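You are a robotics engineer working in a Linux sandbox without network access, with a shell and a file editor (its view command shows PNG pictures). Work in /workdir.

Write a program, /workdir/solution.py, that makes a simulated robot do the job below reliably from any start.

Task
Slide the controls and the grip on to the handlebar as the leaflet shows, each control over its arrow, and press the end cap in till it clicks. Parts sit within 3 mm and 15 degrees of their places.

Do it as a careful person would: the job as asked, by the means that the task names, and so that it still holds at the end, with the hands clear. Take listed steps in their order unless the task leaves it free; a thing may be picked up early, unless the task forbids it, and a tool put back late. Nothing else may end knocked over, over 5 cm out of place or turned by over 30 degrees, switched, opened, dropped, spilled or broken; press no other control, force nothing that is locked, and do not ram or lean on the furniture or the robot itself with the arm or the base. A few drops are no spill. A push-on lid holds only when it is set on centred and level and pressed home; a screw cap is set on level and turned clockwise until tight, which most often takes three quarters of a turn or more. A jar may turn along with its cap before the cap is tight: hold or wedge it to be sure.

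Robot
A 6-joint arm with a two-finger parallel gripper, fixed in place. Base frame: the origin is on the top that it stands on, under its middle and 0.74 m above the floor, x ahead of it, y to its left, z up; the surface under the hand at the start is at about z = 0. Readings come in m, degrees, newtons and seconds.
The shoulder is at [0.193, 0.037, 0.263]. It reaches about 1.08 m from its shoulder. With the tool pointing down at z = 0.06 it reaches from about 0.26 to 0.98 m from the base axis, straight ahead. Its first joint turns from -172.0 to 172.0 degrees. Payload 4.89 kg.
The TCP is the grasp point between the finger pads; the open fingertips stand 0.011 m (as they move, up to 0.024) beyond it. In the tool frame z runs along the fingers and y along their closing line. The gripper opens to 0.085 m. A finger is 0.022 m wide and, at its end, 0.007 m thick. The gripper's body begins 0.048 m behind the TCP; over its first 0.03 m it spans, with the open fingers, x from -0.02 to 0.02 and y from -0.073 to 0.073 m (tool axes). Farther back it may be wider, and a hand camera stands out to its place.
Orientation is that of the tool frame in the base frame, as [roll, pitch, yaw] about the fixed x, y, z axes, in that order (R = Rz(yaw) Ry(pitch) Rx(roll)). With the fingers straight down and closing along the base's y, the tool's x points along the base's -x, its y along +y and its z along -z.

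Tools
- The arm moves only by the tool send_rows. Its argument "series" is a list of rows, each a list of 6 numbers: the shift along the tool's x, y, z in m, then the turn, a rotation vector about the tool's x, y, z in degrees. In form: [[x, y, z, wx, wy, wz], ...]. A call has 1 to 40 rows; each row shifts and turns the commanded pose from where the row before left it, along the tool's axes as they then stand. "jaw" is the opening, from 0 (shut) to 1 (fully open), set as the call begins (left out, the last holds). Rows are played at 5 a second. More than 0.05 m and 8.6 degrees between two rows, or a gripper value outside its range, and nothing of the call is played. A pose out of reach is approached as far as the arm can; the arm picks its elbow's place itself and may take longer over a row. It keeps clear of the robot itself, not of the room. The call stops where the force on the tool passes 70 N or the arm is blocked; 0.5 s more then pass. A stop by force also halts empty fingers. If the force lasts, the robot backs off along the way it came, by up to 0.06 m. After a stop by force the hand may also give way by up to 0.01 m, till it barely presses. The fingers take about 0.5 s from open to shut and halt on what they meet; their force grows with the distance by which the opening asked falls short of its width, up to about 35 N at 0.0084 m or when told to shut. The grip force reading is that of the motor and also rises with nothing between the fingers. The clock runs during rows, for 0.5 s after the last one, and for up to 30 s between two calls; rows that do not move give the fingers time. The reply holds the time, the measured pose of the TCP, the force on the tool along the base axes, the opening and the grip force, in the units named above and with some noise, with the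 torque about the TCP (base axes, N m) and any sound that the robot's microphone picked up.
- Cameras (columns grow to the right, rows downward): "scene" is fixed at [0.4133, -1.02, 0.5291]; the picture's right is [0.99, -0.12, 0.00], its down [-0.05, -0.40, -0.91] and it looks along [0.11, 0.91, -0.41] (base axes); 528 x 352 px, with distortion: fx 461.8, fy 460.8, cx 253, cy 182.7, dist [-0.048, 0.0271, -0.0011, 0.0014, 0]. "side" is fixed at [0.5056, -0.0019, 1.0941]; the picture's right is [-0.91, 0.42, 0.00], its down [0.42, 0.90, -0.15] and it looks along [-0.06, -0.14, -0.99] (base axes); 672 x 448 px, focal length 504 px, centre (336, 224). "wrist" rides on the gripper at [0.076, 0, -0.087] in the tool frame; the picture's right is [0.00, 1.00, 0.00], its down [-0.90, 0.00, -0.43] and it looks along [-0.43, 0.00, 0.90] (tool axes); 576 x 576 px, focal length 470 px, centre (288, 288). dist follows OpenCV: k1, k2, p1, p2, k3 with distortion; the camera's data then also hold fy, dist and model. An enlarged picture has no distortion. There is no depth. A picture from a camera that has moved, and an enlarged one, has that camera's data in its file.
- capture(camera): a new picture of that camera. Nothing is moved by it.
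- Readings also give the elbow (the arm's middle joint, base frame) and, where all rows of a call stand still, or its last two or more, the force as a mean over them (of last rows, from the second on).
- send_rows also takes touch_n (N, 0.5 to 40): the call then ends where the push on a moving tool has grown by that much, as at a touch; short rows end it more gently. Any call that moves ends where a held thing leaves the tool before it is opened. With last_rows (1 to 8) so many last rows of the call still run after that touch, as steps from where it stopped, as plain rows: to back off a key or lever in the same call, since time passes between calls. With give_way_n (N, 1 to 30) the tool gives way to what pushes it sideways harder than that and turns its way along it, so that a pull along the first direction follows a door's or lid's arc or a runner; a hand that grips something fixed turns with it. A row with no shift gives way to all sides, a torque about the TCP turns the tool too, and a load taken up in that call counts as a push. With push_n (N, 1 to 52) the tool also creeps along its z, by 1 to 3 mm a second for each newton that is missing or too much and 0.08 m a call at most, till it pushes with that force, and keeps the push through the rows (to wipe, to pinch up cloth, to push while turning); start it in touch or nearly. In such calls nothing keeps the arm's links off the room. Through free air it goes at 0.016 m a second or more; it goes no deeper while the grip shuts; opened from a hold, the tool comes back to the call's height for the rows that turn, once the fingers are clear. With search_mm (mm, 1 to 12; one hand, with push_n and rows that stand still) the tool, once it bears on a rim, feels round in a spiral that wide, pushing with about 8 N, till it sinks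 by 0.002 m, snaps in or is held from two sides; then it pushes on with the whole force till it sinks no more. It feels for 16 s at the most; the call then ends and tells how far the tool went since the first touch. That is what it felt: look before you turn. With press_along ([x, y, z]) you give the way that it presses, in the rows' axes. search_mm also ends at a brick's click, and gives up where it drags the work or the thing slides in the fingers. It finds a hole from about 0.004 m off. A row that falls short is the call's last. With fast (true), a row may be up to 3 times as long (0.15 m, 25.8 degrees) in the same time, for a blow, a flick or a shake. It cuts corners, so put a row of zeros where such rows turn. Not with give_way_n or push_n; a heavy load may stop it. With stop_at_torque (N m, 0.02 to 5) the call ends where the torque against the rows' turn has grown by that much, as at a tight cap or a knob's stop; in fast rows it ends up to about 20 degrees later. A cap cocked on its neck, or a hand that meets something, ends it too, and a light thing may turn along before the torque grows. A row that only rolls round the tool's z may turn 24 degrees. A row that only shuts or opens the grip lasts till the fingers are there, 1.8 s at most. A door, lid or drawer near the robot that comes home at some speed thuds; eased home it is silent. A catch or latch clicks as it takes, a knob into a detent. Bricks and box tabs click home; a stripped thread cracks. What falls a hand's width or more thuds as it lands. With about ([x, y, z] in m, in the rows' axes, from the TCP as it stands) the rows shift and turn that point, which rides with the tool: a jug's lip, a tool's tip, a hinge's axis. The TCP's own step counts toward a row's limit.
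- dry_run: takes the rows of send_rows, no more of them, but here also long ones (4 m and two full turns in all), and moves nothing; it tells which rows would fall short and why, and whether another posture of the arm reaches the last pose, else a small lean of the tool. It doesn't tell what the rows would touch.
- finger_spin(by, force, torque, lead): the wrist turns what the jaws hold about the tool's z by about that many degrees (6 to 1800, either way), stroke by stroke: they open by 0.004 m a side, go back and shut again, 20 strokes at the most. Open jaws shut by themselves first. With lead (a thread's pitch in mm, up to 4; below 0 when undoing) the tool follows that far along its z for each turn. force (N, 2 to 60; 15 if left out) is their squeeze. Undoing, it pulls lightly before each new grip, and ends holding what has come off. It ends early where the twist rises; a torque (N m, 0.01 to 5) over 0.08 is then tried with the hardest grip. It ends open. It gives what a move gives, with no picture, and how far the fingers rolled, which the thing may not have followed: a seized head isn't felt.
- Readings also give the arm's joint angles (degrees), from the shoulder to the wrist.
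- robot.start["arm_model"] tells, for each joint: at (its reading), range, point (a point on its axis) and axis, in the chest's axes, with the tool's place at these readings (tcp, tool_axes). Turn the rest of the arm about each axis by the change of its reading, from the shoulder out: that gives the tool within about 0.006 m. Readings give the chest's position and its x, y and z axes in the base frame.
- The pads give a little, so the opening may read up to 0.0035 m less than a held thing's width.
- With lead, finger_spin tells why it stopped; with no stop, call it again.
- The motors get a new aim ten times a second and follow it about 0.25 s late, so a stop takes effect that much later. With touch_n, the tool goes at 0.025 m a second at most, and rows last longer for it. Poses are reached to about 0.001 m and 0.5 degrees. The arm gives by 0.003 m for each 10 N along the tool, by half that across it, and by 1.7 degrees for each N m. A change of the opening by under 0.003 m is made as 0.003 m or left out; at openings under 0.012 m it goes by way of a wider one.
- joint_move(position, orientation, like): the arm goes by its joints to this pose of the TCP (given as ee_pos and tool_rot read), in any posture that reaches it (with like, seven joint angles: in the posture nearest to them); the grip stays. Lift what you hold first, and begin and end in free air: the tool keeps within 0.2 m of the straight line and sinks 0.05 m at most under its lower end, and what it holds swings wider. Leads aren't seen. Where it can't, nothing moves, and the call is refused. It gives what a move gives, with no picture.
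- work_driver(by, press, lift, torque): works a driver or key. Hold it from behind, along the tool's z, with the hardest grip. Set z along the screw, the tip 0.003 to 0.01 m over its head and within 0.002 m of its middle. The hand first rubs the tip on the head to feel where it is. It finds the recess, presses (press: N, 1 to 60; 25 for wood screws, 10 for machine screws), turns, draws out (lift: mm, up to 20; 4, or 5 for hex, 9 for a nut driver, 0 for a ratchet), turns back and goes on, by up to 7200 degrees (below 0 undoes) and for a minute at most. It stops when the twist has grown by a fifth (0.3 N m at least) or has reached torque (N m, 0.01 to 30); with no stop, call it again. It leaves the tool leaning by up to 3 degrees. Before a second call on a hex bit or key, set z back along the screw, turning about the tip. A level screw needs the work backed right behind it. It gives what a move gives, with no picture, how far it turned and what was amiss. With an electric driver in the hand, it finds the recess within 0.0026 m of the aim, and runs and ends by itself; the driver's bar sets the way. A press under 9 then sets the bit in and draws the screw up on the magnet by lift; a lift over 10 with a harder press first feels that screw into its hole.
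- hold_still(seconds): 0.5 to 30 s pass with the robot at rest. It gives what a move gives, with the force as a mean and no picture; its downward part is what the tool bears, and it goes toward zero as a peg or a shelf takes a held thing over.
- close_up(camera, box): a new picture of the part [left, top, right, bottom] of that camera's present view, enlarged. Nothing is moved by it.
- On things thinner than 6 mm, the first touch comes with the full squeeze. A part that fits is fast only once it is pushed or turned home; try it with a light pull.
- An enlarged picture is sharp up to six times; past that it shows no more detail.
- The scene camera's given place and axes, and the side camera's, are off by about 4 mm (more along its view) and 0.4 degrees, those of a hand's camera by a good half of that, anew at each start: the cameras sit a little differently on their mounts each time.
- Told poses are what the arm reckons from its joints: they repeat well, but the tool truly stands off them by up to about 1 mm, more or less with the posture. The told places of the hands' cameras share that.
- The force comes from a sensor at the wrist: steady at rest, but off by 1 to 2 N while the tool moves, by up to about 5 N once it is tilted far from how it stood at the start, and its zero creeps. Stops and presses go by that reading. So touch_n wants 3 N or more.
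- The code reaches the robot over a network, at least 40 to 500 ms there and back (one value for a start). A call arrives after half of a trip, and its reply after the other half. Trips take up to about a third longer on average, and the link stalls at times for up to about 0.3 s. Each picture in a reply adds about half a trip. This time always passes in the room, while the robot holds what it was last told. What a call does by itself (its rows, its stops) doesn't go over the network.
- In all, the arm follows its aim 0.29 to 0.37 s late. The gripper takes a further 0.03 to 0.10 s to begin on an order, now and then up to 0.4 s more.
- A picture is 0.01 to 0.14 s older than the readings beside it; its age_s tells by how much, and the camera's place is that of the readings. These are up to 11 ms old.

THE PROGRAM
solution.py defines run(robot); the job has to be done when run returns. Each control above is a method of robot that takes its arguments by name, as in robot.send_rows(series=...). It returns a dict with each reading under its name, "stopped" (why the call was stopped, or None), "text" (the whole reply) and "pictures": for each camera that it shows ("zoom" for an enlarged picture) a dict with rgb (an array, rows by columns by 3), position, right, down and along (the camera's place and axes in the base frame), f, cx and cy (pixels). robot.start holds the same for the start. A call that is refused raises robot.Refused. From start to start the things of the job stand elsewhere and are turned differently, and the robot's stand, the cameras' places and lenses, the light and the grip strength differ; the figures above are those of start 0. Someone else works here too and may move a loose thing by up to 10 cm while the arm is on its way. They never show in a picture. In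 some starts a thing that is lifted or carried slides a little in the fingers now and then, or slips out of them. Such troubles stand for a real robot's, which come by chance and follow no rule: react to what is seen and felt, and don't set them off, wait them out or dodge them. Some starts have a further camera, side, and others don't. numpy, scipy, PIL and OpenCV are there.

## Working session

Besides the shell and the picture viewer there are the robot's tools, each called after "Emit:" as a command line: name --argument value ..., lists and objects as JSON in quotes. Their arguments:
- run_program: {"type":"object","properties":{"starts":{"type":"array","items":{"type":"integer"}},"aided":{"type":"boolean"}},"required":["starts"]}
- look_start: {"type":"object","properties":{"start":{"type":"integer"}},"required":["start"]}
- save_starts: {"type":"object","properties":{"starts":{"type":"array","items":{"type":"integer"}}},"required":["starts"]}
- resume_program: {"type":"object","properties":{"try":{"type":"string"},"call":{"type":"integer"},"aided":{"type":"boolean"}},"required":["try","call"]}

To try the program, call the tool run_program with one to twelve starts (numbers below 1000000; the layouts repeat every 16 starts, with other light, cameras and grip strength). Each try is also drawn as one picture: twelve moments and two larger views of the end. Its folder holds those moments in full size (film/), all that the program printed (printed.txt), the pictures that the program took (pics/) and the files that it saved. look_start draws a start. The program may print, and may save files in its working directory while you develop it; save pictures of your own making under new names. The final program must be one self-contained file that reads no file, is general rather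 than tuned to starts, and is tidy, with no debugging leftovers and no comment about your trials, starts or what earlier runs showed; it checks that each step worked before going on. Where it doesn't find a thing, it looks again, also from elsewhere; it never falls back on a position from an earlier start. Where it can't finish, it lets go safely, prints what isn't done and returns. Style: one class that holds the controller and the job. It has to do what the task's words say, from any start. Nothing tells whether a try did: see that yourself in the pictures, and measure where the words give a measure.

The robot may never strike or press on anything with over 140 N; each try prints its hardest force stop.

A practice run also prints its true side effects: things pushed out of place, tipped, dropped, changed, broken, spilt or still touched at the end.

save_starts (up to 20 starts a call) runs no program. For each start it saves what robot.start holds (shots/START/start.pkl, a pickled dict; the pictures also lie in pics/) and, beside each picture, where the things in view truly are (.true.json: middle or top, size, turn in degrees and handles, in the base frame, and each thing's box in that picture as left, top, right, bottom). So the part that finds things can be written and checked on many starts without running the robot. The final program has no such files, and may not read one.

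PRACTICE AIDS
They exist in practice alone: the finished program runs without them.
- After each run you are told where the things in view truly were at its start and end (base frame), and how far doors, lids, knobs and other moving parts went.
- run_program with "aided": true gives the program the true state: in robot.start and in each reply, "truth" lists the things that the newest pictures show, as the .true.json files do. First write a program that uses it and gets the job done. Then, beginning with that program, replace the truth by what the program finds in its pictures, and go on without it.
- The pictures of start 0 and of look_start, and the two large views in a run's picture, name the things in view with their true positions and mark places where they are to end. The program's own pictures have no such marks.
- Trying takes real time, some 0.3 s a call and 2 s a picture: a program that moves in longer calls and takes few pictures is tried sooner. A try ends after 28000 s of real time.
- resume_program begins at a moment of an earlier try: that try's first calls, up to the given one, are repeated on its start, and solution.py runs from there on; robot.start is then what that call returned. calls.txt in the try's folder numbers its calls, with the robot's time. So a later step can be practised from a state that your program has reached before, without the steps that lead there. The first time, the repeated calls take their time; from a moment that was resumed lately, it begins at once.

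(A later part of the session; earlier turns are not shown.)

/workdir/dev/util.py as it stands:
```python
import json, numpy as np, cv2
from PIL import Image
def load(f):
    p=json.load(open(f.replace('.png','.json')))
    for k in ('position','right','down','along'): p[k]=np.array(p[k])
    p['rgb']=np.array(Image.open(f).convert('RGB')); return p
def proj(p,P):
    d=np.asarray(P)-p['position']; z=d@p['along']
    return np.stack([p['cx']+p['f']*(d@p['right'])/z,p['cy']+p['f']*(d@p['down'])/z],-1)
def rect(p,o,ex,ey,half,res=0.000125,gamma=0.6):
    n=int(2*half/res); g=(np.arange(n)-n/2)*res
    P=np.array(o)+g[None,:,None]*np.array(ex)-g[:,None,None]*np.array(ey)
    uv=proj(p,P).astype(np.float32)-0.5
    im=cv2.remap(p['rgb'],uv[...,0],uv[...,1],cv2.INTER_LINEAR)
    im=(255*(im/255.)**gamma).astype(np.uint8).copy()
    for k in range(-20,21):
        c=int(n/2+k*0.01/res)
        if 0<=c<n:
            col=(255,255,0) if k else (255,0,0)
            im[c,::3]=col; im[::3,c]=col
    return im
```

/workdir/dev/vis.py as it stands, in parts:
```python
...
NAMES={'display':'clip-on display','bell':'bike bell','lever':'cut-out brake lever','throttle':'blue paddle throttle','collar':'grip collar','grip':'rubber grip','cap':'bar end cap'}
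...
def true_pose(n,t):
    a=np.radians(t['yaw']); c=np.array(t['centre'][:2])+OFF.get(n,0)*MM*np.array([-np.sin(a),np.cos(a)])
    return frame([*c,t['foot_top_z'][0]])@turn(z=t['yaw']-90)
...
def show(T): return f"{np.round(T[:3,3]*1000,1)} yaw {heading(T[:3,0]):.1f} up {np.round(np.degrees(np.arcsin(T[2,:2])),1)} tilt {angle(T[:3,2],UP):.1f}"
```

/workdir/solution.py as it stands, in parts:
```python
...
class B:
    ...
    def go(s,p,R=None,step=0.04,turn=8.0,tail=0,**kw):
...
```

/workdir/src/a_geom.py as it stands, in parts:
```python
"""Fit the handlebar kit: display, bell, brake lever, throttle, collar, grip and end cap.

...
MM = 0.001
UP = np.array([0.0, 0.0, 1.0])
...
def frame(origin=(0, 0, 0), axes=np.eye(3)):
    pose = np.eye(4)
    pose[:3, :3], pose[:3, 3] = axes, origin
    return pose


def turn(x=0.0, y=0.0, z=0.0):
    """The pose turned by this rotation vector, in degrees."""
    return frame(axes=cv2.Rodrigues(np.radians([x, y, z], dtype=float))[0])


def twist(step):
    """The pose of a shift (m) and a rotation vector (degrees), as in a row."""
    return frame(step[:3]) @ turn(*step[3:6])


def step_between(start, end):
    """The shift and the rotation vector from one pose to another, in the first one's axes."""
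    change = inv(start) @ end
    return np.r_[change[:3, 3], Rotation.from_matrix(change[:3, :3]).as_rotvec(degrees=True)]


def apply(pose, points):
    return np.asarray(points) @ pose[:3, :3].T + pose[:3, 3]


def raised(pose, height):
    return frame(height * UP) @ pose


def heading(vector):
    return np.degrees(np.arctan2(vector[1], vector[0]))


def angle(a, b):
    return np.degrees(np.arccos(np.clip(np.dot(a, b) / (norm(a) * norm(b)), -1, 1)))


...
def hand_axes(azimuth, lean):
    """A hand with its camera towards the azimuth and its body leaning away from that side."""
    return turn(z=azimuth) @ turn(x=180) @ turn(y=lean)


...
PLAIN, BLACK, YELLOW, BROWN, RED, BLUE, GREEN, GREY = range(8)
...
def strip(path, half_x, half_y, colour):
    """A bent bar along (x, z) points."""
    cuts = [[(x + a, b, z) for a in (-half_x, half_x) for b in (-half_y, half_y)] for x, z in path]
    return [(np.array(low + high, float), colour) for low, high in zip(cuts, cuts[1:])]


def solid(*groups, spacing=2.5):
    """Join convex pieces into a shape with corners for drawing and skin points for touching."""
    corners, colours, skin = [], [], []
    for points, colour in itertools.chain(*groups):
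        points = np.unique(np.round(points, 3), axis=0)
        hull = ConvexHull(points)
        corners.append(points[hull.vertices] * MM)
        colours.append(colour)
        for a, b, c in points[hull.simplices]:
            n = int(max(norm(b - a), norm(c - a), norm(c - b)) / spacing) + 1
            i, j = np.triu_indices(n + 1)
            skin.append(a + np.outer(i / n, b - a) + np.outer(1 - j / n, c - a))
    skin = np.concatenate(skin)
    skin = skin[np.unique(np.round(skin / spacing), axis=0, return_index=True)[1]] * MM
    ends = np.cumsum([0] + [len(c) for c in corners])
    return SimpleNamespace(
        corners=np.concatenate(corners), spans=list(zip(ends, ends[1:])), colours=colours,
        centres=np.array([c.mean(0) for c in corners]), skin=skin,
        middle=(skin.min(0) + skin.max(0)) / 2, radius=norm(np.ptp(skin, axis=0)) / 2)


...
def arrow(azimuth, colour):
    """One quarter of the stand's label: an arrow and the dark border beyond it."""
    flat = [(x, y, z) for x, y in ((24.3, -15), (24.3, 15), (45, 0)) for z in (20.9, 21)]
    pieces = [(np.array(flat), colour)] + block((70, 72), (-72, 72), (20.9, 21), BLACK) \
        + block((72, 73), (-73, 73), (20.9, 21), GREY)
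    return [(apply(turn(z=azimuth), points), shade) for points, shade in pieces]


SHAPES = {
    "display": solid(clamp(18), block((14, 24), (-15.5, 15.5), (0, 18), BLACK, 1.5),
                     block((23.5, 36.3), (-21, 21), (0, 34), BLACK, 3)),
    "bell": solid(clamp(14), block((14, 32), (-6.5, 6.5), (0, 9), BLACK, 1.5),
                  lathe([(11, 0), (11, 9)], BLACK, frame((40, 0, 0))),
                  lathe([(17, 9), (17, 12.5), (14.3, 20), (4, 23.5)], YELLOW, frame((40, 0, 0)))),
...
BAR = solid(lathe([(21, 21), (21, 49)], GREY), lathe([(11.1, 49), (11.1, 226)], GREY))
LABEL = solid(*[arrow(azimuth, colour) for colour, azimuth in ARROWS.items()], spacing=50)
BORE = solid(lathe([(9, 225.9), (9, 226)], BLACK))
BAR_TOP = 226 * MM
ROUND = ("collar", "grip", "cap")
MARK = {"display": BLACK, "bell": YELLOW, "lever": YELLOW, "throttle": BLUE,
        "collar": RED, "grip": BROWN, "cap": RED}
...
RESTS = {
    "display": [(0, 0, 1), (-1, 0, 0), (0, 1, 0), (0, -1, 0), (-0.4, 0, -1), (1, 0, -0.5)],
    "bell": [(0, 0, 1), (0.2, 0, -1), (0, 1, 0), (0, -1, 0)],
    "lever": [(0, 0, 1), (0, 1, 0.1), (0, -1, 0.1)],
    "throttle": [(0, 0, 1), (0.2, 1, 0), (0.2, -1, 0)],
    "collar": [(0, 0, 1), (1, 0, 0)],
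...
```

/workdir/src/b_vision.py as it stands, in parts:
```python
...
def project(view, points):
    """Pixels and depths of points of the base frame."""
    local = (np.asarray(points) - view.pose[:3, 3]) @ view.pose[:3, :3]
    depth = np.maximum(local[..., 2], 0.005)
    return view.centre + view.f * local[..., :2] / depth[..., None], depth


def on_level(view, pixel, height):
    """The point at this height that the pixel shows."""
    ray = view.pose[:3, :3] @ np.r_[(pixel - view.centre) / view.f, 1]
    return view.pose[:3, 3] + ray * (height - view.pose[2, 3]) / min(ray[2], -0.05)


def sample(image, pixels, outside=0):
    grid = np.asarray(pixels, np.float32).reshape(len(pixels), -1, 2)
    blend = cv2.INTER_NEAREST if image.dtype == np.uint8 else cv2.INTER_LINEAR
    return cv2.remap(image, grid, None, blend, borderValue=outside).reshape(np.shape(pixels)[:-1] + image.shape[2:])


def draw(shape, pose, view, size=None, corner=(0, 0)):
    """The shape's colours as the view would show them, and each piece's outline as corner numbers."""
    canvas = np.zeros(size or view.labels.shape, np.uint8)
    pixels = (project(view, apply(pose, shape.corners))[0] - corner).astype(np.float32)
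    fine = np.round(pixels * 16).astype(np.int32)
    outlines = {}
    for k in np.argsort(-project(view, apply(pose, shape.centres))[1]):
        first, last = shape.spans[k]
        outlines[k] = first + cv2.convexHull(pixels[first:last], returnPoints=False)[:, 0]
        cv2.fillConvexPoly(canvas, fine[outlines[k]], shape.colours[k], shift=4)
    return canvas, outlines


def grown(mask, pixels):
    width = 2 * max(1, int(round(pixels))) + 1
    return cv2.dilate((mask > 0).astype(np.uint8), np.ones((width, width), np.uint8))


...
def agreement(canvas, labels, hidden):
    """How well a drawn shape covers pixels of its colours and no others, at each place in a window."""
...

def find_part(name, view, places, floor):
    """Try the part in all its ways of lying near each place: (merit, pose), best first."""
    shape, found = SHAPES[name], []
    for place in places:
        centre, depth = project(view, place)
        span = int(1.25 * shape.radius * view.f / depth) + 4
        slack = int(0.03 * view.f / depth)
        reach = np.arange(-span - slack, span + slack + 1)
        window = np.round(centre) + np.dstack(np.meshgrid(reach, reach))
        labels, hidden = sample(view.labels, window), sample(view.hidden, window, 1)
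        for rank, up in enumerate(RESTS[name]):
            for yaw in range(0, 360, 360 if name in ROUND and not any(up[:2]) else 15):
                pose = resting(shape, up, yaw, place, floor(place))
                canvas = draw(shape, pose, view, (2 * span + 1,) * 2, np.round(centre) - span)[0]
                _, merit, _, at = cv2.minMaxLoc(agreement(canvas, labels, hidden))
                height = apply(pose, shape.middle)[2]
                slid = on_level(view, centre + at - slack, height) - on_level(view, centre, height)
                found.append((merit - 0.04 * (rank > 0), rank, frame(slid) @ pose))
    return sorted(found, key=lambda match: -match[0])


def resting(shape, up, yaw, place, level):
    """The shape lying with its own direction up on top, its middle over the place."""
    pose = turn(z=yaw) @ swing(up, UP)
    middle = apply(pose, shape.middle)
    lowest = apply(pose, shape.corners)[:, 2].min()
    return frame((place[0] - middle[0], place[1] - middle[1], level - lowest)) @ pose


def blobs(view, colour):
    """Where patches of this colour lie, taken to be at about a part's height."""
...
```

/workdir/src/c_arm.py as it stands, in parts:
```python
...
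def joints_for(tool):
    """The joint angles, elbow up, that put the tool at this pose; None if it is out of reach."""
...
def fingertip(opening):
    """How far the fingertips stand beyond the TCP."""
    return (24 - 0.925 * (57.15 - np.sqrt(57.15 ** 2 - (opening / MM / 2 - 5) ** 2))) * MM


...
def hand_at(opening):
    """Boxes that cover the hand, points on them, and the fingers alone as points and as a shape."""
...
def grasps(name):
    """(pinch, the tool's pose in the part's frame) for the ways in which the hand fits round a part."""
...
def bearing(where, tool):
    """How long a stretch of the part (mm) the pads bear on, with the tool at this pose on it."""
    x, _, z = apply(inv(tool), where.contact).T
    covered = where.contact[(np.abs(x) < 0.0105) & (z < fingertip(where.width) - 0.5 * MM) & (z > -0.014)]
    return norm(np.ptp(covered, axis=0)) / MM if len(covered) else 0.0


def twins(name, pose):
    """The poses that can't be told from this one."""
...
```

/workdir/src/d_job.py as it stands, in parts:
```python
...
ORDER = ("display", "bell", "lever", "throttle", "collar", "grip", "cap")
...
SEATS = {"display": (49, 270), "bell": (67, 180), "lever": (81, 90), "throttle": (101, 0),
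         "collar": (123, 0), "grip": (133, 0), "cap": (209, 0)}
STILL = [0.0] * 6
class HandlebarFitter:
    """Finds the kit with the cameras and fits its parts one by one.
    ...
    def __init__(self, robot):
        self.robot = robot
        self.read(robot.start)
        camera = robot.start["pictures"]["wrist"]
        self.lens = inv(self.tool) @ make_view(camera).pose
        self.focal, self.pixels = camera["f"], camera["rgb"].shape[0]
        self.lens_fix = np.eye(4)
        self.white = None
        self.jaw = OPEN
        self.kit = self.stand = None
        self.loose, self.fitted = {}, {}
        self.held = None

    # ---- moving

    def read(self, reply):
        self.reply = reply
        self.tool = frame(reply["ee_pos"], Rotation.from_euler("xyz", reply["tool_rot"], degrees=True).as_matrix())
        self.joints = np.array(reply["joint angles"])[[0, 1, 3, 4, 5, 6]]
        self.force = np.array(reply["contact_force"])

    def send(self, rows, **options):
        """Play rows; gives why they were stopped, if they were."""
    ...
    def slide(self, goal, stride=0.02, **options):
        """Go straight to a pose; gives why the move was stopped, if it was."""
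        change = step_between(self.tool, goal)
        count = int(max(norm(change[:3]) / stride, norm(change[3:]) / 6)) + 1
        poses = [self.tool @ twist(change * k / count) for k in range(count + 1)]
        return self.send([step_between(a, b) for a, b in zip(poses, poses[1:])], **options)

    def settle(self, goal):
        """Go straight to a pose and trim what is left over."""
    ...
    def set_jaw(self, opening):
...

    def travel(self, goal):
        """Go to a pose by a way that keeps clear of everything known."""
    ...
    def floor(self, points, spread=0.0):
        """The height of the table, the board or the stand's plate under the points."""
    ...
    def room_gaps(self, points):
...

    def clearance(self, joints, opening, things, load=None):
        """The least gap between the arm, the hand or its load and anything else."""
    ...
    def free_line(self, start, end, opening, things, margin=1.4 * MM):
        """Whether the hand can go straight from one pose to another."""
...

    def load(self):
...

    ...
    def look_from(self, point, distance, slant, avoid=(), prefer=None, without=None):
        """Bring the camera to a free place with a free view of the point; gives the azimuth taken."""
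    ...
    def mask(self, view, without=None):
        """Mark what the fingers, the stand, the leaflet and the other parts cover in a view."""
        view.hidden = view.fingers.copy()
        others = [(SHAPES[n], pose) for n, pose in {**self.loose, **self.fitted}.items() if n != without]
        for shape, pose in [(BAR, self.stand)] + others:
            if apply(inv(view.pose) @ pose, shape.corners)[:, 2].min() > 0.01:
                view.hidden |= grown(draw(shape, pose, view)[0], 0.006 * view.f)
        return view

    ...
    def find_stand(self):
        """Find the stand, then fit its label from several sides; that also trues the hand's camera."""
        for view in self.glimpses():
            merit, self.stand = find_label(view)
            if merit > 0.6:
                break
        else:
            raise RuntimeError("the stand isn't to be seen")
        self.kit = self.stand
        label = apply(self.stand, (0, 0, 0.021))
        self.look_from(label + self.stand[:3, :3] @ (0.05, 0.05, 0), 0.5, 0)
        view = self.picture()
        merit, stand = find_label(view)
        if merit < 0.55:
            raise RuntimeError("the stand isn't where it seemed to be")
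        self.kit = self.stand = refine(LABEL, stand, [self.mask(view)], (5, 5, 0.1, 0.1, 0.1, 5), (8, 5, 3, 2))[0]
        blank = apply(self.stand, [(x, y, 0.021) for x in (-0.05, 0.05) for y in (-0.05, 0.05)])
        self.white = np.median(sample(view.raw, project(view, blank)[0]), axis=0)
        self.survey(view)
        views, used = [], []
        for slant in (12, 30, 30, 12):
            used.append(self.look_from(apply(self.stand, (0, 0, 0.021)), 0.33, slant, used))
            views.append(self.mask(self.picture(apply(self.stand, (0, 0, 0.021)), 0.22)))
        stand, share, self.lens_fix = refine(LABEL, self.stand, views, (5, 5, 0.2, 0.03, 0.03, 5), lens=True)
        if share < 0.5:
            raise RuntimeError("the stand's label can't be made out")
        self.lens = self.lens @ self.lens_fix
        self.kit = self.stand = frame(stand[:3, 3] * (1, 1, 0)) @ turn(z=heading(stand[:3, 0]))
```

```bash
cd /workdir; python3 - <<'E'
p='src/a_geom.py'; s=open(p).read()
s=s.replace('''    ends = np.cumsum([0] + [len(c) for c in corners])
''','''    ends = np.cumsum([0] + [len(c) for c in corners])
    coloured = np.concatenate([c for c, colour in zip(corners, colours) if colour != GREY] or corners)
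''').replace("middle=(skin.min(0) + skin.max(0)) / 2, radius=norm(np.ptp(skin, axis=0)) / 2)","middle=(coloured.min(0) + coloured.max(0)) / 2, radius=norm(np.ptp(coloured, axis=0)) / 2)")
s=s.replace('"lever": YELLOW,','"lever": BLACK,')
s+='''# Ways to set down a part that is too far over to be stood up in one move.
HALFWAY = {"display": [(-1, 0, 0)], "bell": [(1, 0, 0.4)], "cap": [(1, 0, 0.45), (1, 0, 0.2)]}
'''
open(p,'w').write(s)
p='src/b_vision.py'; s=open(p).read()
a=s.index('def find_part('); b=s.index('def resting(')
s=s[:a]+'''def find_part(name, view, place, level, rests):
    """Try the part in these ways of lying near a place: (merit, rest, pose), best first."""
    shape, found = SHAPES[name], []
    pixel, depth = project(view, place)
    shrink = depth / view.f / (1.1 * MM)
    span, slack = int(shape.radius / MM) + 12, 28
    reach = np.arange(-span - slack, span + slack + 1) / shrink
    window = pixel + np.dstack(np.meshgrid(reach, reach))
    labels, hidden = sample(view.labels, window), sample(view.hidden, window, 1)
    small = SimpleNamespace(pose=view.pose, f=view.f * shrink, centre=(view.centre - pixel) * shrink + span)
    for up in rests:
        for yaw in range(0, 360, 360 if name in ROUND and not any(up[:2]) else 15):
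            pose = resting(shape, up, yaw, place, level)
            canvas = draw(shape, pose, small, (2 * span + 1,) * 2)[0]
            _, merit, _, at = cv2.minMaxLoc(agreement(canvas, labels, hidden))
            height = apply(pose, shape.middle)[2]
            slid = on_level(view, pixel + (np.array(at) - slack) / shrink, height) - on_level(view, pixel, height)
            found.append((merit, up, frame(slid) @ pose))
    return sorted(found, key=lambda match: -match[0])


'''+s[b:]
s=s.replace("def draw(shape, pose, view, size=None, corner=(0, 0)):","def draw(shape, pose, view, size=None):").replace("(project(view, apply(pose, shape.corners))[0] - corner).astype","project(view, apply(pose, shape.corners))[0].astype")
open(p,'w').write(s)
p='src/d_job.py'; s=open(p).read()
s=s.replace('''        """Mark what the fingers, the stand, the leaflet and the other parts cover in a view."""''','''        """Mark what the fingers, the stand and the other parts cover in a view."""''')
s=s.replace("for shape, pose in [(BAR, self.stand)] + others:","for shape, pose in [(BAR, self.stand)] + [(LABEL, self.stand)] * (without in SHAPES) + others:")
s=s.replace("        self.survey(view)\n","")
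open(p,'w').write(s)
E
cat > src/e_job.py <<'E'

    # ---- finding the parts

    def spot_parts(self, view):
        """Note the parts that show in an overview and weren't known."""
        for name in ("grip", "throttle", "bell", "collar", "cap", "lever", "display"):
            if name in self.loose or name in self.fitted:
                continue
            places = [place for place in blobs(self.mask(view, name), MARK[name])
                      if self.room_gaps(place[None] * (1, 1, 0) + 0.04 * UP)[0] > 0.005]
            for rests, enough in ((RESTS[name][:1], 0.6), (RESTS[name], 0.45)):
                matches = [find_part(name, view, place, self.floor(place), rests)[0] for place in places]
                merit, _, pose = max(matches, key=lambda match: match[0], default=(0, None, None))
                covered = merit > 0 and np.mean(view.hidden[draw(SHAPES[name], pose, view)[0] > 0]) > 0.4
                if merit > enough and not covered:
                    self.loose[name] = pose
                    break

    def survey(self):
        """Look over the bench, from one place after another, until all the loose parts are known."""
        places = [(-0.17, 0, 0), (0.2, -0.03, 0), (0, -0.2, 10), (0.05, 0.1, 20), (-0.3, -0.1, 15), (0.35, 0.05, 20),
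                  (0.3, -0.25, 10)]
        self.survey_count += 1
        for x, y, slant in places:
            if len(self.loose) + len(self.fitted) == len(ORDER):
                return
            try:
                self.look_from(apply(self.kit, (x, y, 0.02)), 0.48, slant + 8 * (self.survey_count % 3 - 1))
            except RuntimeError:
                continue
            self.spot_parts(self.picture())

    def locate(self, name):
        """Measure where and how a loose part lies, from above and from two sides."""
        if name not in self.loose:
            self.survey()
        if name not in self.loose:
            raise RuntimeError("it isn't to be seen")
        shape = SHAPES[name]
        point, size = apply(self.loose[name], shape.middle), 2 * shape.radius + 0.045
        self.look_from(point, 0.27, 10, without=name)
        views = [self.mask(self.picture(point, size + 0.02), name)]
        matches = find_part(name, views[0], point, self.floor(point), RESTS[name])
        if matches[0][0] < 0.4:
            del self.loose[name]
            raise RuntimeError("it isn't where it was")
        self.loose[name] = matches[0][2]
        point, used = apply(matches[0][2], shape.middle), []
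        for _ in range(2):
            used.append(self.look_from(point, 0.25, 44, used, without=name))
            views.append(self.mask(self.picture(point, size), name))
        pose, share = self.best_fit(name, views, matches)
        if share < 0.45:
            del self.loose[name]
            raise RuntimeError("its outline doesn't fit")
        self.loose[name] = pose

    def best_fit(self, name, views, matches):
        """Refine the likeliest ways of lying, level and askew, and keep the one that fits best."""
        shape, starts, fits = SHAPES[name], {}, []
        for merit, up, pose in matches:
            if merit > matches[0][0] - 0.15:
                starts.setdefault(up, pose)
        for tip in [(0, 0)] + [20 * turn(z=a)[:2, 0] for a in range(0, 360, 90)]:
            for up, pose in starts.items():
                pivot = frame(apply(pose, shape.middle), self.kit[:3, :3])
                pose, share, _ = refine(shape, pivot @ turn(*tip) @ inv(pivot) @ pose, views,
                                        (15, 15, 12, 20, 20, 20), (9, 6, 4, 2.5, 1.5, 1, 0.7))
                skin = apply(pose, shape.skin)
                afloat = abs(np.min(skin[:, 2] - self.floor(skin, -2 * MM)))
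                fits.append((pose, share - 25 * max(0, afloat - 2 * MM) - 0.03 * (up != (0, 0, 1))))
            if max(share for _, share in fits) > 0.85:
                break
        return max(fits, key=lambda fit: fit[1])

    def check_hold(self):
        """Make sure that the part is still in the fingers and measure how it sits there."""
        held = self.held
        shape = SHAPES[held.name]
        if abs(self.reply["opening"] - held.width) > 0.004:
            raise RuntimeError("it isn't in the fingers as it should be")
        view = self.picture(apply(self.tool @ held.pose, shape.middle), 2 * shape.radius + 0.025)
        z = held.pose[:3, 2] * (1, 0, 1)
        z = z / norm(z) if norm(z) > 0.5 else UP
        axes = (view.tool @ frame(axes=np.c_[np.cross((0, 1, 0), z), (0, 1, 0), z]))[:3, :3]
        fits = []
        for slid, tipped in itertools.product(((0, 0, 0), (0, 0, -0.007), (0, 0, 0.007)), (0, -14, 14)):
            pivot = frame(apply(view.tool, (0, 0, 0.013)), axes)
            start = pivot @ frame(slid) @ turn(y=tipped) @ inv(pivot) @ view.tool @ held.pose
            fits.append(refine(shape, start, [view], (6, 1.5, 6, 0.6, 10, 8), (4, 2.5, 1.5, 1, 0.6, 0.4), axes)[:2])
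            if fits[-1][1] > 0.8:
                break
        pose, share = max(fits, key=lambda fit: fit[1])
        if share < 0.45:
            raise RuntimeError("its outline in the fingers doesn't fit")
        held.pose = inv(view.tool) @ pose

    # ---- planning

    def seat(self, name):
        height, azimuth = SEATS[name]
        return self.stand @ frame(height * MM * UP) @ turn(z=azimuth)

    def way_out(self, tool, opening, things):
        """A pose to which the open hand can draw straight back, or None."""
        back = -tool[:3, 2]
        for way in (back, UP, back * (1, 1, 0.3)):
            clear = frame(0.06 * way / norm(way)) @ tool
            if self.clearance(joints_for(clear), opening, things) > 0.008 and self.free_line(tool, clear, opening, things):
                return clear
        return None

    def plan_mount(self, name, hold, width, yaws=None):
        """How to take a part, held thus, down the bar, and how far above its seat to let it go."""
        things, opening, best = self.things(name), width + 0.008, None
        for yaw in yaws or range(0, 360, 30 if name in ROUND else 360):
            seat = self.seat(name) @ turn(z=yaw)
            tool = seat @ inv(hold)
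            over = raised(tool, BAR_TOP + 0.02 - seat[2, 3])
            joints = joints_for(over)
            if tool[2, 0] < -0.2 or tool[2, 2] > -0.25 or joints is None or joints_for(tool) is None:
                continue
            cost = 0.02 * angle(tool[:3, 2], -UP) + 0.15 * max(0, abs(joints[4] - 90) - 45) \
                + 0.1 * max(0, abs(joints[5]) - 130) + 0.1 * max(0, 45 - joints[2]) + 0.002 * abs(joints[5])
            if best and cost > best.cost:
                continue
            drop = next((drop for drop in np.arange(0, 0.0241, 0.002)
                         if self.clearance(joints_for(raised(tool, drop)), opening, things) > 2.2 * MM), None)
            if drop is None or not self.free_line(raised(tool, drop), over, opening, things, 2 * MM):
                continue
            gap = self.clearance(joints_for(raised(tool, drop + 0.008)), opening, things)
            cost += 0.35 * drop / MM + 0.8 * max(0, 7 - gap / MM)
            if best is None or cost < best.cost:
                away = self.way_out(raised(tool, drop), opening, self.things(name, (name, raised(seat, drop))))
                if away is not None:
                    best = SimpleNamespace(cost=cost, yaw=yaw, seat=seat, tool=tool, over=over, drop=drop,
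                                           opening=opening, away=away)
        return best

    def picks(self, name, pose, costs):
        """The free ways to pick up a part that lies at this pose, best first.

        costs maps the numbers of the grasps that will do to what they cost later on.
        """
        options = []
        for twin, (number, cost) in itertools.product(twins(name, pose), costs.items()):
            where, grasp = grasps(name)[number]
            tool = twin @ grasp
            if tool[2, 2] > -0.4:
                continue
            tips = apply(tool, np.r_[hand_at(round(where.width, 3)).tips, hand_at(round(where.width + 0.016, 3)).tips])
            tool = raised(tool, max(0, np.max(self.floor(tips, 0.004) + 0.002 - tips[:, 2])))
            length = bearing(where, inv(twin) @ tool)
            if length > min(5.5, 0.6 * bearing(where, grasp)):
                options.append(SimpleNamespace(cost=cost - min(length, 20) + 0.01 * angle(tool[:3, 2], -UP), part=twin,
                                               tool=tool, width=where.width, hold=inv(tool) @ twin))
        others, things = self.things(name), self.things(name, (name, pose))
        for option in sorted(options, key=lambda option: option.cost):
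            joints = joints_for(option.tool)
            if self.clearance(joints, option.width, others) < 1.4 * MM:
                continue
            for option.opening in (option.width + 0.016, option.width + 0.009):
                if self.clearance(joints, option.opening, things) > 1.4 * MM:
                    option.near = self.way_out(option.tool, option.opening, things)
                    if option.near is not None and self.free_line(option.tool, raised(option.tool, 0.05),
                                                                  option.width, others):
                        yield option
                        break

    def free_places(self, name, near):
        """Level places with room round them, within easy reach, the nearest first."""
        things = self.things(name)
        grid = apply(self.kit, [(x, y, 0) for x in np.arange(-0.33, 0.42, 0.03) for y in np.arange(-0.31, 0.1, 0.03)])
        span = SHAPES[name].radius + 0.012
        grid[:, 2] = self.floor(grid)
        room = cKDTree(things.points[:, :2]).query(grid[:, :2])[0] - span
        good = (self.floor(grid, span) == self.floor(grid, -span)) & (grid[:, 2] < 0.015) & (room > 0.03) \
            & (self.room_gaps(grid + 0.15 * UP) > 0.12)
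        cost = norm(grid - near, axis=1) + 4 * np.maximum(0, 0.1 - room) \
            + 3 * np.maximum(0, np.abs(norm(grid - SHOULDER * (1, 1, 0), axis=1) - 0.56) - 0.08)
        places = []
        for place in grid[good][np.argsort(cost[good])]:
            if all(norm(place - other) > 0.1 for other in places):
                places.append(place)
        return places[:4]

    def plan_put(self, name, hold, width, targets):
        """How to set a part, held thus, down at the first of these poses that the hand can manage."""
        things = self.things(name)
        for target, drop in itertools.product(targets, (0, 0.003)):
            tool = raised(target, drop) @ inv(hold)
            if tool[2, 2] < -0.35 and self.clearance(joints_for(tool), width + 0.01, things) > 1.2 * MM \
                    and self.free_line(tool, raised(tool, 0.05), width, things, MM):
                away = self.way_out(raised(tool, MM), width + 0.01, self.things(name, (name, target)))
                if away is not None:
                    return SimpleNamespace(target=target, tool=tool, away=away, opening=width + 0.01)
        return None

    def plan(self, name):
        """Choose a pick, and the poses to set the part down at if it can't go to the bar from that pick."""
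        pose, shape = self.loose[name], SHAPES[name]
        mounts = {number: self.plan_mount(name, inv(grasp), where.width)
                  for number, (where, grasp) in enumerate(grasps(name)) if grasp[2, 2] < -0.3 and grasp[2, 0] > -0.01}
        costs = {number: mount.cost for number, mount in mounts.items() if mount}
        if not costs:
            raise RuntimeError("the hand can't take it down the bar")
        ideal = min(cost - min(bearing(*grasps(name)[number]), 20) for number, cost in costs.items())
        direct = next(self.picks(name, pose, costs), None)
        if direct and direct.cost < ideal + 4:
            return direct, None
        places = self.free_places(name, pose[:3, 3])
        targets = []
        for place, yaw in itertools.product(places, range(0, 360, 360 if name in ROUND else 20)):
            target = resting(shape, UP, yaw, place, place[2])
            then = next(self.picks(name, target, costs), None)
            if then and (direct is None or then.cost < direct.cost - 2):
                targets += [(then.cost + 0.01 * len(targets), twin) for twin in twins(name, target) if twin[2, 2] > 0]
        stages = [[target for _, target in sorted(targets, key=lambda pair: pair[0])]]
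        if direct is None:
            stages += [[resting(shape, up, yaw, place, place[2]) for place in places for yaw in range(0, 360, 30)]
                       for up in HALFWAY.get(name, []) if angle(up, UP) < angle(pose[:3, 2], UP) - 30]
        for targets in filter(None, stages):
            upright = {number: 0 for number, (_, grasp) in enumerate(grasps(name)) if (targets[0] @ grasp)[2, 2] < -0.35}
            for pick in self.picks(name, pose, upright):
                if self.plan_put(name, pick.hold, pick.width, targets):
                    return pick, targets
        if direct is None:
            raise RuntimeError("the hand can't get at it")
        return direct, None

    # ---- handling

    def pick_up(self, name, pick):
        """Take the part, after a last look from close by."""
        shape = SHAPES[name]
        self.set_jaw(pick.opening)
        self.travel(pick.near)
        view = self.mask(self.picture(apply(pick.part, shape.middle), 2 * shape.radius + 0.03), name)
        pose, share, _ = refine(shape, pick.part, [view], (3, 3, 0.15, 0.2, 0.2, 0.2 if name in ROUND else 4),
                                (3, 2, 1.2, 0.8))
        if share < 0.4 or norm(pose[:3, 3] - pick.part[:3, 3]) > 0.005:
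            del self.loose[name]
            raise RuntimeError("it isn't where it was")
        tool = pose @ inv(pick.hold)
        change = step_between(tool, pick.near)
        if self.slide(tool @ twist(0.5 * change)) or self.slide(tool, 0.005, touch_n=6):
            self.slide(pick.near)
            raise RuntimeError("the fingers met something")
        self.settle(tool)
        self.set_jaw(0)
        self.held = SimpleNamespace(name=name, pose=inv(self.tool) @ pose, width=pick.width)
        del self.loose[name]
        if abs(self.reply["opening"] - pick.width) > 0.003:
            self.held = None
            self.loose[name] = pose
            self.set_jaw(pick.opening)
            self.slide(pick.near)
            raise RuntimeError("the fingers didn't shut on it")
        self.slide(raised(tool, 0.05), 0.01)
        self.check_hold()

    def put_down(self, targets=None):
        """Set the held part down, at one of these poses or else wherever there is room, and let go."""
        held, shape = self.held, SHAPES[self.held.name]
        now = self.tool @ held.pose
        anywhere = [resting(shape, up, heading(now[:3, 0]) + yaw, place, place[2])
                    for up in (UP, now[2, :3]) for place in self.free_places(held.name, now[:3, 3])
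                    for yaw in sorted(range(-180, 180, 30), key=abs)]
        put = self.plan_put(held.name, held.pose, held.width, (targets or []) + anywhere)
        if put is None:
            raise RuntimeError("there is no room to set it down")
        self.travel(raised(put.tool, 0.05))
        if not self.slide(raised(put.tool, 0.008), 0.012):
            self.slide(raised(put.tool, -0.0007), 0.002, touch_n=3)
        if abs(self.reply["opening"] - held.width) < 0.004:
            self.loose[held.name] = put.target
        self.held = None
        self.set_jaw(put.opening)
        self.slide(put.away, 0.012)

    def beside(self, over):
        """A pose near this one from which the camera sees the bar's end past the fingers and the part."""
        view = SimpleNamespace(pose=self.lens, f=self.focal, centre=self.pixels / 2)
        size = (self.pixels,) * 2
        covered = grown(draw(hand_at(round(self.held.width, 3)).shape, np.eye(4), view, size)[0]
                        | draw(SHAPES[self.held.name], self.held.pose, view, size)[0], 25)
        things = self.things()
        for distance, azimuth in itertools.product((0.04, 0.05, 0.06, 0.07, 0.085), range(0, 360, 20)):
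            tool = frame(distance * turn(z=azimuth)[:3, 0]) @ over
            rim = project(view, apply(inv(tool) @ self.stand, BORE.corners))[0]
            if not sample(covered, rim, 1).any() and self.clearance(joints_for(tool), self.held.width, things) > 0.012:
                return tool
        raise RuntimeError("the bar's end can't be seen past it")

    def sight_bar(self):
        """Measure the bar's end and shift the stand, with what is on it, to suit."""
        view = self.picture(apply(self.stand, BAR_TOP * UP), 0.055)
        fits = [refine(BORE, self.stand @ frame((x, y, 0)), [view], (5, 5, 0.01, 0.01, 0.01, 0.01), (3, 2, 1, 0.5))[:2]
                for x, y in itertools.product((0, -0.006, 0.006), repeat=2)]
        stand, share = max(fits, key=lambda fit: fit[1])
        if share < 0.6:
            raise RuntimeError("the bar's end isn't where it was")
        moved = frame((stand - self.stand)[:3, 3] * (1, 1, 0))
        self.stand = moved @ self.stand
        self.fitted = {name: moved @ pose for name, pose in self.fitted.items()}

    def thread(self, mount):
        """Start the part on the bar's end; gives whether it went on."""
        level = mount.seat[2, 3]
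        self.slide(mount.over)
        self.settle(raised(mount.tool, BAR_TOP + 0.003 - level))
        depth = min(0.024, BAR_TOP - level - mount.drop)
        self.slide(raised(mount.tool, BAR_TOP - depth - level), 0.002, touch_n=4)
        return BAR_TOP - (self.tool @ self.held.pose)[2, 3] > 0.004

    def mount(self):
        """Take the held part to the bar, thread it on, guide it down and let go."""
        name = self.held.name
        mount = self.plan_mount(name, self.held.pose, self.held.width)
        for _ in range(3):
            if mount is None:
                raise RuntimeError("it sits too awkwardly in the fingers")
            self.travel(self.beside(mount.over))
            self.check_hold()
            self.sight_bar()
            mount = self.plan_mount(name, self.held.pose, self.held.width, [mount.yaw])
            if mount and self.thread(mount):
                break
            if mount:
                self.slide(mount.over)
        else:
            raise RuntimeError("it won't go on to the bar")
        end = raised(mount.tool, mount.drop)
        while self.tool[2, 3] - end[2, 3] > 0.001:
            if self.slide(raised(end, max(0, self.tool[2, 3] - end[2, 3] - 0.04)), 0.005, touch_n=10):
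                break
        self.set_jaw(mount.opening)
        self.held = None
        self.fitted[name] = mount.seat
        self.slide(frame(mount.away[:3, 3] - end[:3, 3]) @ self.tool, 0.012)

    def check_seat(self, name):
        """Measure a fitted part; gives how far it is above its seat and turned from its arrow."""
        seat, shape = self.seat(name), SHAPES[name]
        point = apply(seat, shape.middle)
        self.look_from(point, 0.27, 55, prefer=None if name in ROUND else heading(seat[:3, 0]), without=name)
        view = self.mask(self.picture(point, 2 * shape.radius + 0.05), name)
        fits = [refine(shape, raised(seat, high), [view], (0.7, 0.7, 8, 1, 1, 12), (5, 3, 2, 1.2, 0.8))[:2]
                for high in (0, 0.008, 0.016, 0.026)]
        pose, share = max(fits, key=lambda fit: fit[1])
        return pose, share

    def press_cap(self):
        """Push the end cap home with the shut fingers."""
        self.set_jaw(0)
        top = apply(self.seat("cap"), (0, 0, 0.024))
        things = self.things()
        options = [frame(top + (fingertip(0) + 0.02) * UP) @ hand_axes(azimuth, 0) for azimuth in range(0, 360, 30)]
        options = [tool for tool in options if self.clearance(joints_for(tool), 0, things) > 0.012]
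        tool = min(options, key=lambda tool: np.abs(joints_for(tool) - self.joints).max())
        self.travel(tool)
        self.slide(raised(tool, -0.024), 0.003, touch_n=4)
        for _ in range(3):
            self.send([STILL] * 12, push_n=12 + 12 * _)
        self.slide(raised(tool, 0.04))

    def fit(self, name):
        """Get one part on to its seat."""
        reason = None
        for _ in range(8):
            try:
                if self.held:
                    self.recover()
                self.locate(name)
                pick, targets = self.plan(name)
                self.pick_up(name, pick)
                if targets:
                    self.put_down(targets)
                    continue
                self.mount()
                if name == "cap":
                    self.press_cap()
                self.check_seat(name)
                return
            except RuntimeError as error:
                reason = error
                print(f"{name}: {error}")
        raise RuntimeError(f"the {name} isn't fitted: {reason}")

    def recover(self):
        """After a setback, set down what the hand still holds."""
        if self.reply["opening"] < 0.004:
            self.held = None
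        else:
            self.put_down()

    def run(self):
        try:
            self.find_stand()
            self.survey()
            for name in ORDER:
                self.fit(name)
        except RuntimeError as error:
            print(f"Not done: {error}")


def run(robot):
    HandlebarFitter(robot).run()
E
sed -i 's/        self.held = None\n\n    # ---- moving/X/' src/d_job.py
python3 - <<'E'
p='/workdir/src/d_job.py'; s=open(p).read()
s=s.replace("        self.held = None\n\n    # ---- moving","        self.held = None\n        self.survey_count = 0\n\n    # ---- moving")
open(p,'w').write(s)
E
cat > dev/debug.py <<'E'


# ============================ development only ============================
import pickle, time, traceback
_N={'display':'clip-on display','bell':'bike bell','lever':'cut-out brake lever','throttle':'blue paddle throttle','collar':'grip collar','grip':'rubber grip','cap':'bar end cap'}
def _show(T): return f"{np.round(T[:3,3]*1000,1).tolist()} yaw {heading(T[:3,0]):.1f} up {np.round(np.degrees(np.arcsin(np.clip(T[2,:2],-1,1))),1).tolist()} tilt {angle(T[:3,2],UP):.1f}"
def _r(x,n=1): return np.round(np.asarray(x,float),n).tolist()
class _Spy:
    def __init__(s,r): s.r=r; s.start=r.start; s.n=0; s.truth={}; s.Refused=r.Refused; s.see(r.start); s.last=None; s.t0=time.time()
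    def see(s,o):
        for t in o.get('truth') or []: s.truth[t['name']]=t
    def __getattr__(s,k):
        f=getattr(s.r,k)
        def g(**kw):
            o=f(**kw); s.n+=1; s.see(o)
            if k=='send_rows':
                ex={a:(_r(b,2) if not isinstance(b,bool) else b) for a,b in kw.items() if a!='series'}
                extra=[l for l in o['text'].split('\n') if l.split(':')[0] not in o and not l.startswith(('chest','joints','hardest','truth','mean')) and l.strip()]
                print(f"    #{s.n} t{o['time']:.0f} n{len(kw['series'])} {ex or ''} p{_r(np.array(o['ee_pos'])*1000)} F{o['contact_force']} M{o['moment']} w{o['opening']*1000:.1f}",('STOP '+str(o['stopped'])[:90]) if o['stopped'] else '',('HEARD '+str(o['heard'])) if o.get('heard') else '',' | '.join(extra)[:200] if o['stopped'] or 'push_n' in kw else '')
            elif o.get('pictures'): s.last=list(o['pictures'].values())[0]
            return o
        return g
_LOG=[]
class Debug(HandlebarFitter):
    def picture(s,*a,**k):
        v=super().picture(*a,**k); v.n=s.robot.n; v.args=dict(n=v.n,white=s.white,fix=s.lens_fix,lens=s.lens,tool=v.tool,opening=s.reply['opening'],dist=float(project(v,a[0])[1]) if a else s.tool[2,3]+.1); s.views.append(v); return v
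    def note(s,kind,name,pose,since,**k):
        _LOG.append(dict(kind=kind,name=name,pose=pose,views=[dict(v.args,hidden=np.packbits(v.hidden>0)) for v in s.views[since:]],kit=s.kit,stand=s.stand,loose=dict(s.loose),fitted=dict(s.fitted),**k))
    def true(s,name):
        t=s.robot.truth.get(_N[name])
        if not t: return ''
        a=np.radians(t['yaw']); c=np.array(t['centre'][:2])+{'display':7.5,'bell':18,'lever':24.5,'throttle':15.7}.get(name,0)*MM*np.array([-np.sin(a),np.cos(a)])
        return f"TRUE {_r(c*1000)} z{_r(np.array(t['foot_top_z'])*1000,0)} yaw {(t['yaw']+90)%360-180} tilt {t['tilt']}"
    def find_stand(s):
        s.views=[]
        try: super().find_stand()
        finally:
            if s.stand is not None: s.note('stand','stand',s.stand,max(0,len(s.views)-4))
        print('STAND',_show(s.stand),'fix',_r(step_between(np.eye(4),s.lens_fix)*[1000,1000,1000,1,1,1],2),'white',s.white,s.robot.truth.get('handlebar stand'))
    def spot_parts(s,v):
        old=set(s.loose); t=time.time(); s.note('survey','',None,len(s.views)-1); super().spot_parts(v)
        for n in s.loose:
            if n not in old: print('  SPOT',n,_show(s.loose[n]),s.true(n))
        print('  spot time',round(time.time()-t,1),'pic',v.n)
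    def best_fit(s,name,views,matches):
        t=time.time(); pose,share=super().best_fit(name,views,matches)
        print('LOCATE',name,f'merit {matches[0][0]:.2f} share {share:.2f}',_show(pose),s.true(name),f'({time.time()-t:.1f}s)'); s.note('locate',name,pose,len(s.views)-len(views),share=share); return pose,share
    def plan(s,name):
        t=time.time(); p,tg=super().plan(name)
        print('PLAN',name,f'cost {p.cost:.1f} lean {angle(p.tool[:3,2],-UP)*np.sign(p.tool[2,0]):.0f} az {heading(-(inv(p.hold))[:3,2]):.0f} w {p.width*1000:.1f} open {p.opening*1000:.0f}','q',_r(joints_for(p.tool),0),'RESTAGE' if tg else 'direct',f'({time.time()-t:.1f}s)'); return p,tg
    def pick_up(s,name,pick):
        k=len(s.views)
        try: super().pick_up(name,pick)
        finally:
            if len(s.views)>k: _LOG.append(dict(kind='near',name=name,pose=pick.part,views=[dict(s.views[k].args,hidden=np.packbits(s.views[k].hidden>0))]))
    def check_hold(s):
        old=s.held.pose; k=len(s.views); _SH.clear()
        try: super().check_hold()
        finally:
            d=step_between(old,s.held.pose)
            print('  HOLD',s.held.name,'change',_r(d*[1000,1000,1000,1,1,1]),'shares',_r(_SH,2),'in tool',_r(s.held.pose[:3,3]*1000),'axis',_r(np.degrees(np.arcsin(s.held.pose[1,2]))),_show(s.tool@s.held.pose),s.true(s.held.name))
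            if len(s.views)>k: s.note('hold',s.held.name,s.views[k].tool@s.held.pose,k,before=s.views[k].tool@old)
    def sight_bar(s):
        old=s.stand; k=len(s.views); _SH.clear()
        try: super().sight_bar()
        finally: print('  BAR moved',_r((s.stand-old)[:2,3]*1000,2),'share',_r(max(_SH or [0]),2)); s.note('bar','bore',s.stand,k)
    def thread(s,m):
        print(f'  MOUNT cost {m.cost:.1f} drop {m.drop*1000:.0f} lean {angle(m.tool[:3,2],-UP):.0f} az {heading(-(inv(s.stand)@m.tool)[:3,2]):.0f} q',_r(joints_for(m.tool),0))
        ok=super().thread(m); print('  THREAD',ok,_show(inv(s.stand)@s.tool@s.held.pose) if s.held else ''); return ok
    def check_seat(s,name):
        k=len(s.views); out=super().check_seat(name); pose,share=out[:2]
        print('SEAT',name,f'share {share:.2f}',_show(inv(s.seat(name))@pose),s.true(name),'stand',{k:v for k,v in s.robot.truth.get('handlebar stand',{}).items() if k in('centre','yaw','tilt')}); s.note('seat',name,pose,k); return out
_SH=[]; _refine=refine
def refine(*a,**k):
    out=_refine(*a,**k); _SH.append(out[1]); return out
def run(robot):
    d=Debug(_Spy(robot)); t=time.time(); c=time.process_time()
    try: d.run()
    except Exception: print(traceback.format_exc())
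    finally:
        pickle.dump(_LOG,open('log.pkl','wb')); print('END real',round(time.time()-t),'cpu',round(time.process_time()-c),'calls',d.robot.n,'pictures',len(d.views),'sim',d.reply['time'])
E
cat > dev/build.sh <<'E'
#!/bin/bash
cd /workdir; cat src/[a-y]_*.py > solution.py; [ "$1" != final ] && cat dev/debug.py $1 >> solution.py; python3 -c "import ast;ast.parse(open('/workdir/solution.py').read())"; wc -l solution.py
E
chmod +x dev/build.sh; dev/build.sh
cat > dev/t12.py <<'E'
exec(open('/workdir/dev/vis.py').read())
class R: pass
def world(i):
    d={}
    for j in (i,i+16,i+32,1 if i==13 else i):
      if j<36:
        for c in ['scene','side','wrist']:
            for o in json.load(open(f'shots/{j}/pics/000_{c}.true.json'))['things']:
                if j%16==i or o['name']=='handlebar stand': d[o['name']]=o
    r=R(); r.start=pickle.load(open(f'shots/{i}/start.pkl','rb')); h=HandlebarFitter(r)
    o=d['handlebar stand']; h.kit=h.stand=frame([*o['centre'][:2],0])@turn(z=o['yaw'])
    for n,k in NAMES.items():
        t=d[k]; T=true_pose(n,t)
        if t['tilt']>=80: T=resting(SHAPES[n],(1,0,0) if t['tilt']<100 else (0,0,-1),t['yaw'],t['centre'],t['foot_top_z'][0])
        elif t['tilt']: T[2,3]=0.009
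        h.loose[n]=T
    return h
if __name__=='__main__':
  for i in map(int,sys.argv[1:]):
    h=world(i); print('layout',i)
    for n in ORDER:
      for k in range(3):
        t=time.time()
        try: p,tg=h.plan(n)
        except RuntimeError as e: print('  ',n,'FAIL',e,round(time.time()-t,1)); break
        m=None if tg else h.plan_mount(n,p.hold,p.width)
        print('  ',n,f'cost {p.cost:.1f} lean {angle(p.tool[:3,2],-UP)*np.sign(p.tool[2,0]):.0f} az {heading(-(inv(p.hold))[:3,2]):.0f} open {(p.opening-p.width)*1000:.0f}','RESTAGE' if tg else (m and f'mount {m.cost:.1f} drop {m.drop*1000:.0f} lean {angle(m.tool[:3,2],-UP):.0f} q {np.round(joints_for(m.tool))}'),round(time.time()-t,1))
        if not tg: break
        h.loose[n]=h.plan_put(n,p.hold,p.width,tg).target; print('      to',show(inv(h.kit)@h.loose[n]))
      del h.loose[n]; h.fitted[n]=h.seat(n)
E
python3 dev/t12.py 0 1 5
```

```text
1344 solution.pyTraceback (most recent call last):
  File "/workdir/dev/t12.py", line 1, in <module>
    exec(open('/workdir/dev/vis.py').read())
    ~~~~^^^^^^^^^^^^^^^^^^^^^^^^^^^^^^^^^^^^
  File "<string>", line 4, in <module>
  File "/workdir/src/e_job.py", line 4
    def spot_parts(self, view):
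IndentationError: unexpected indent
```

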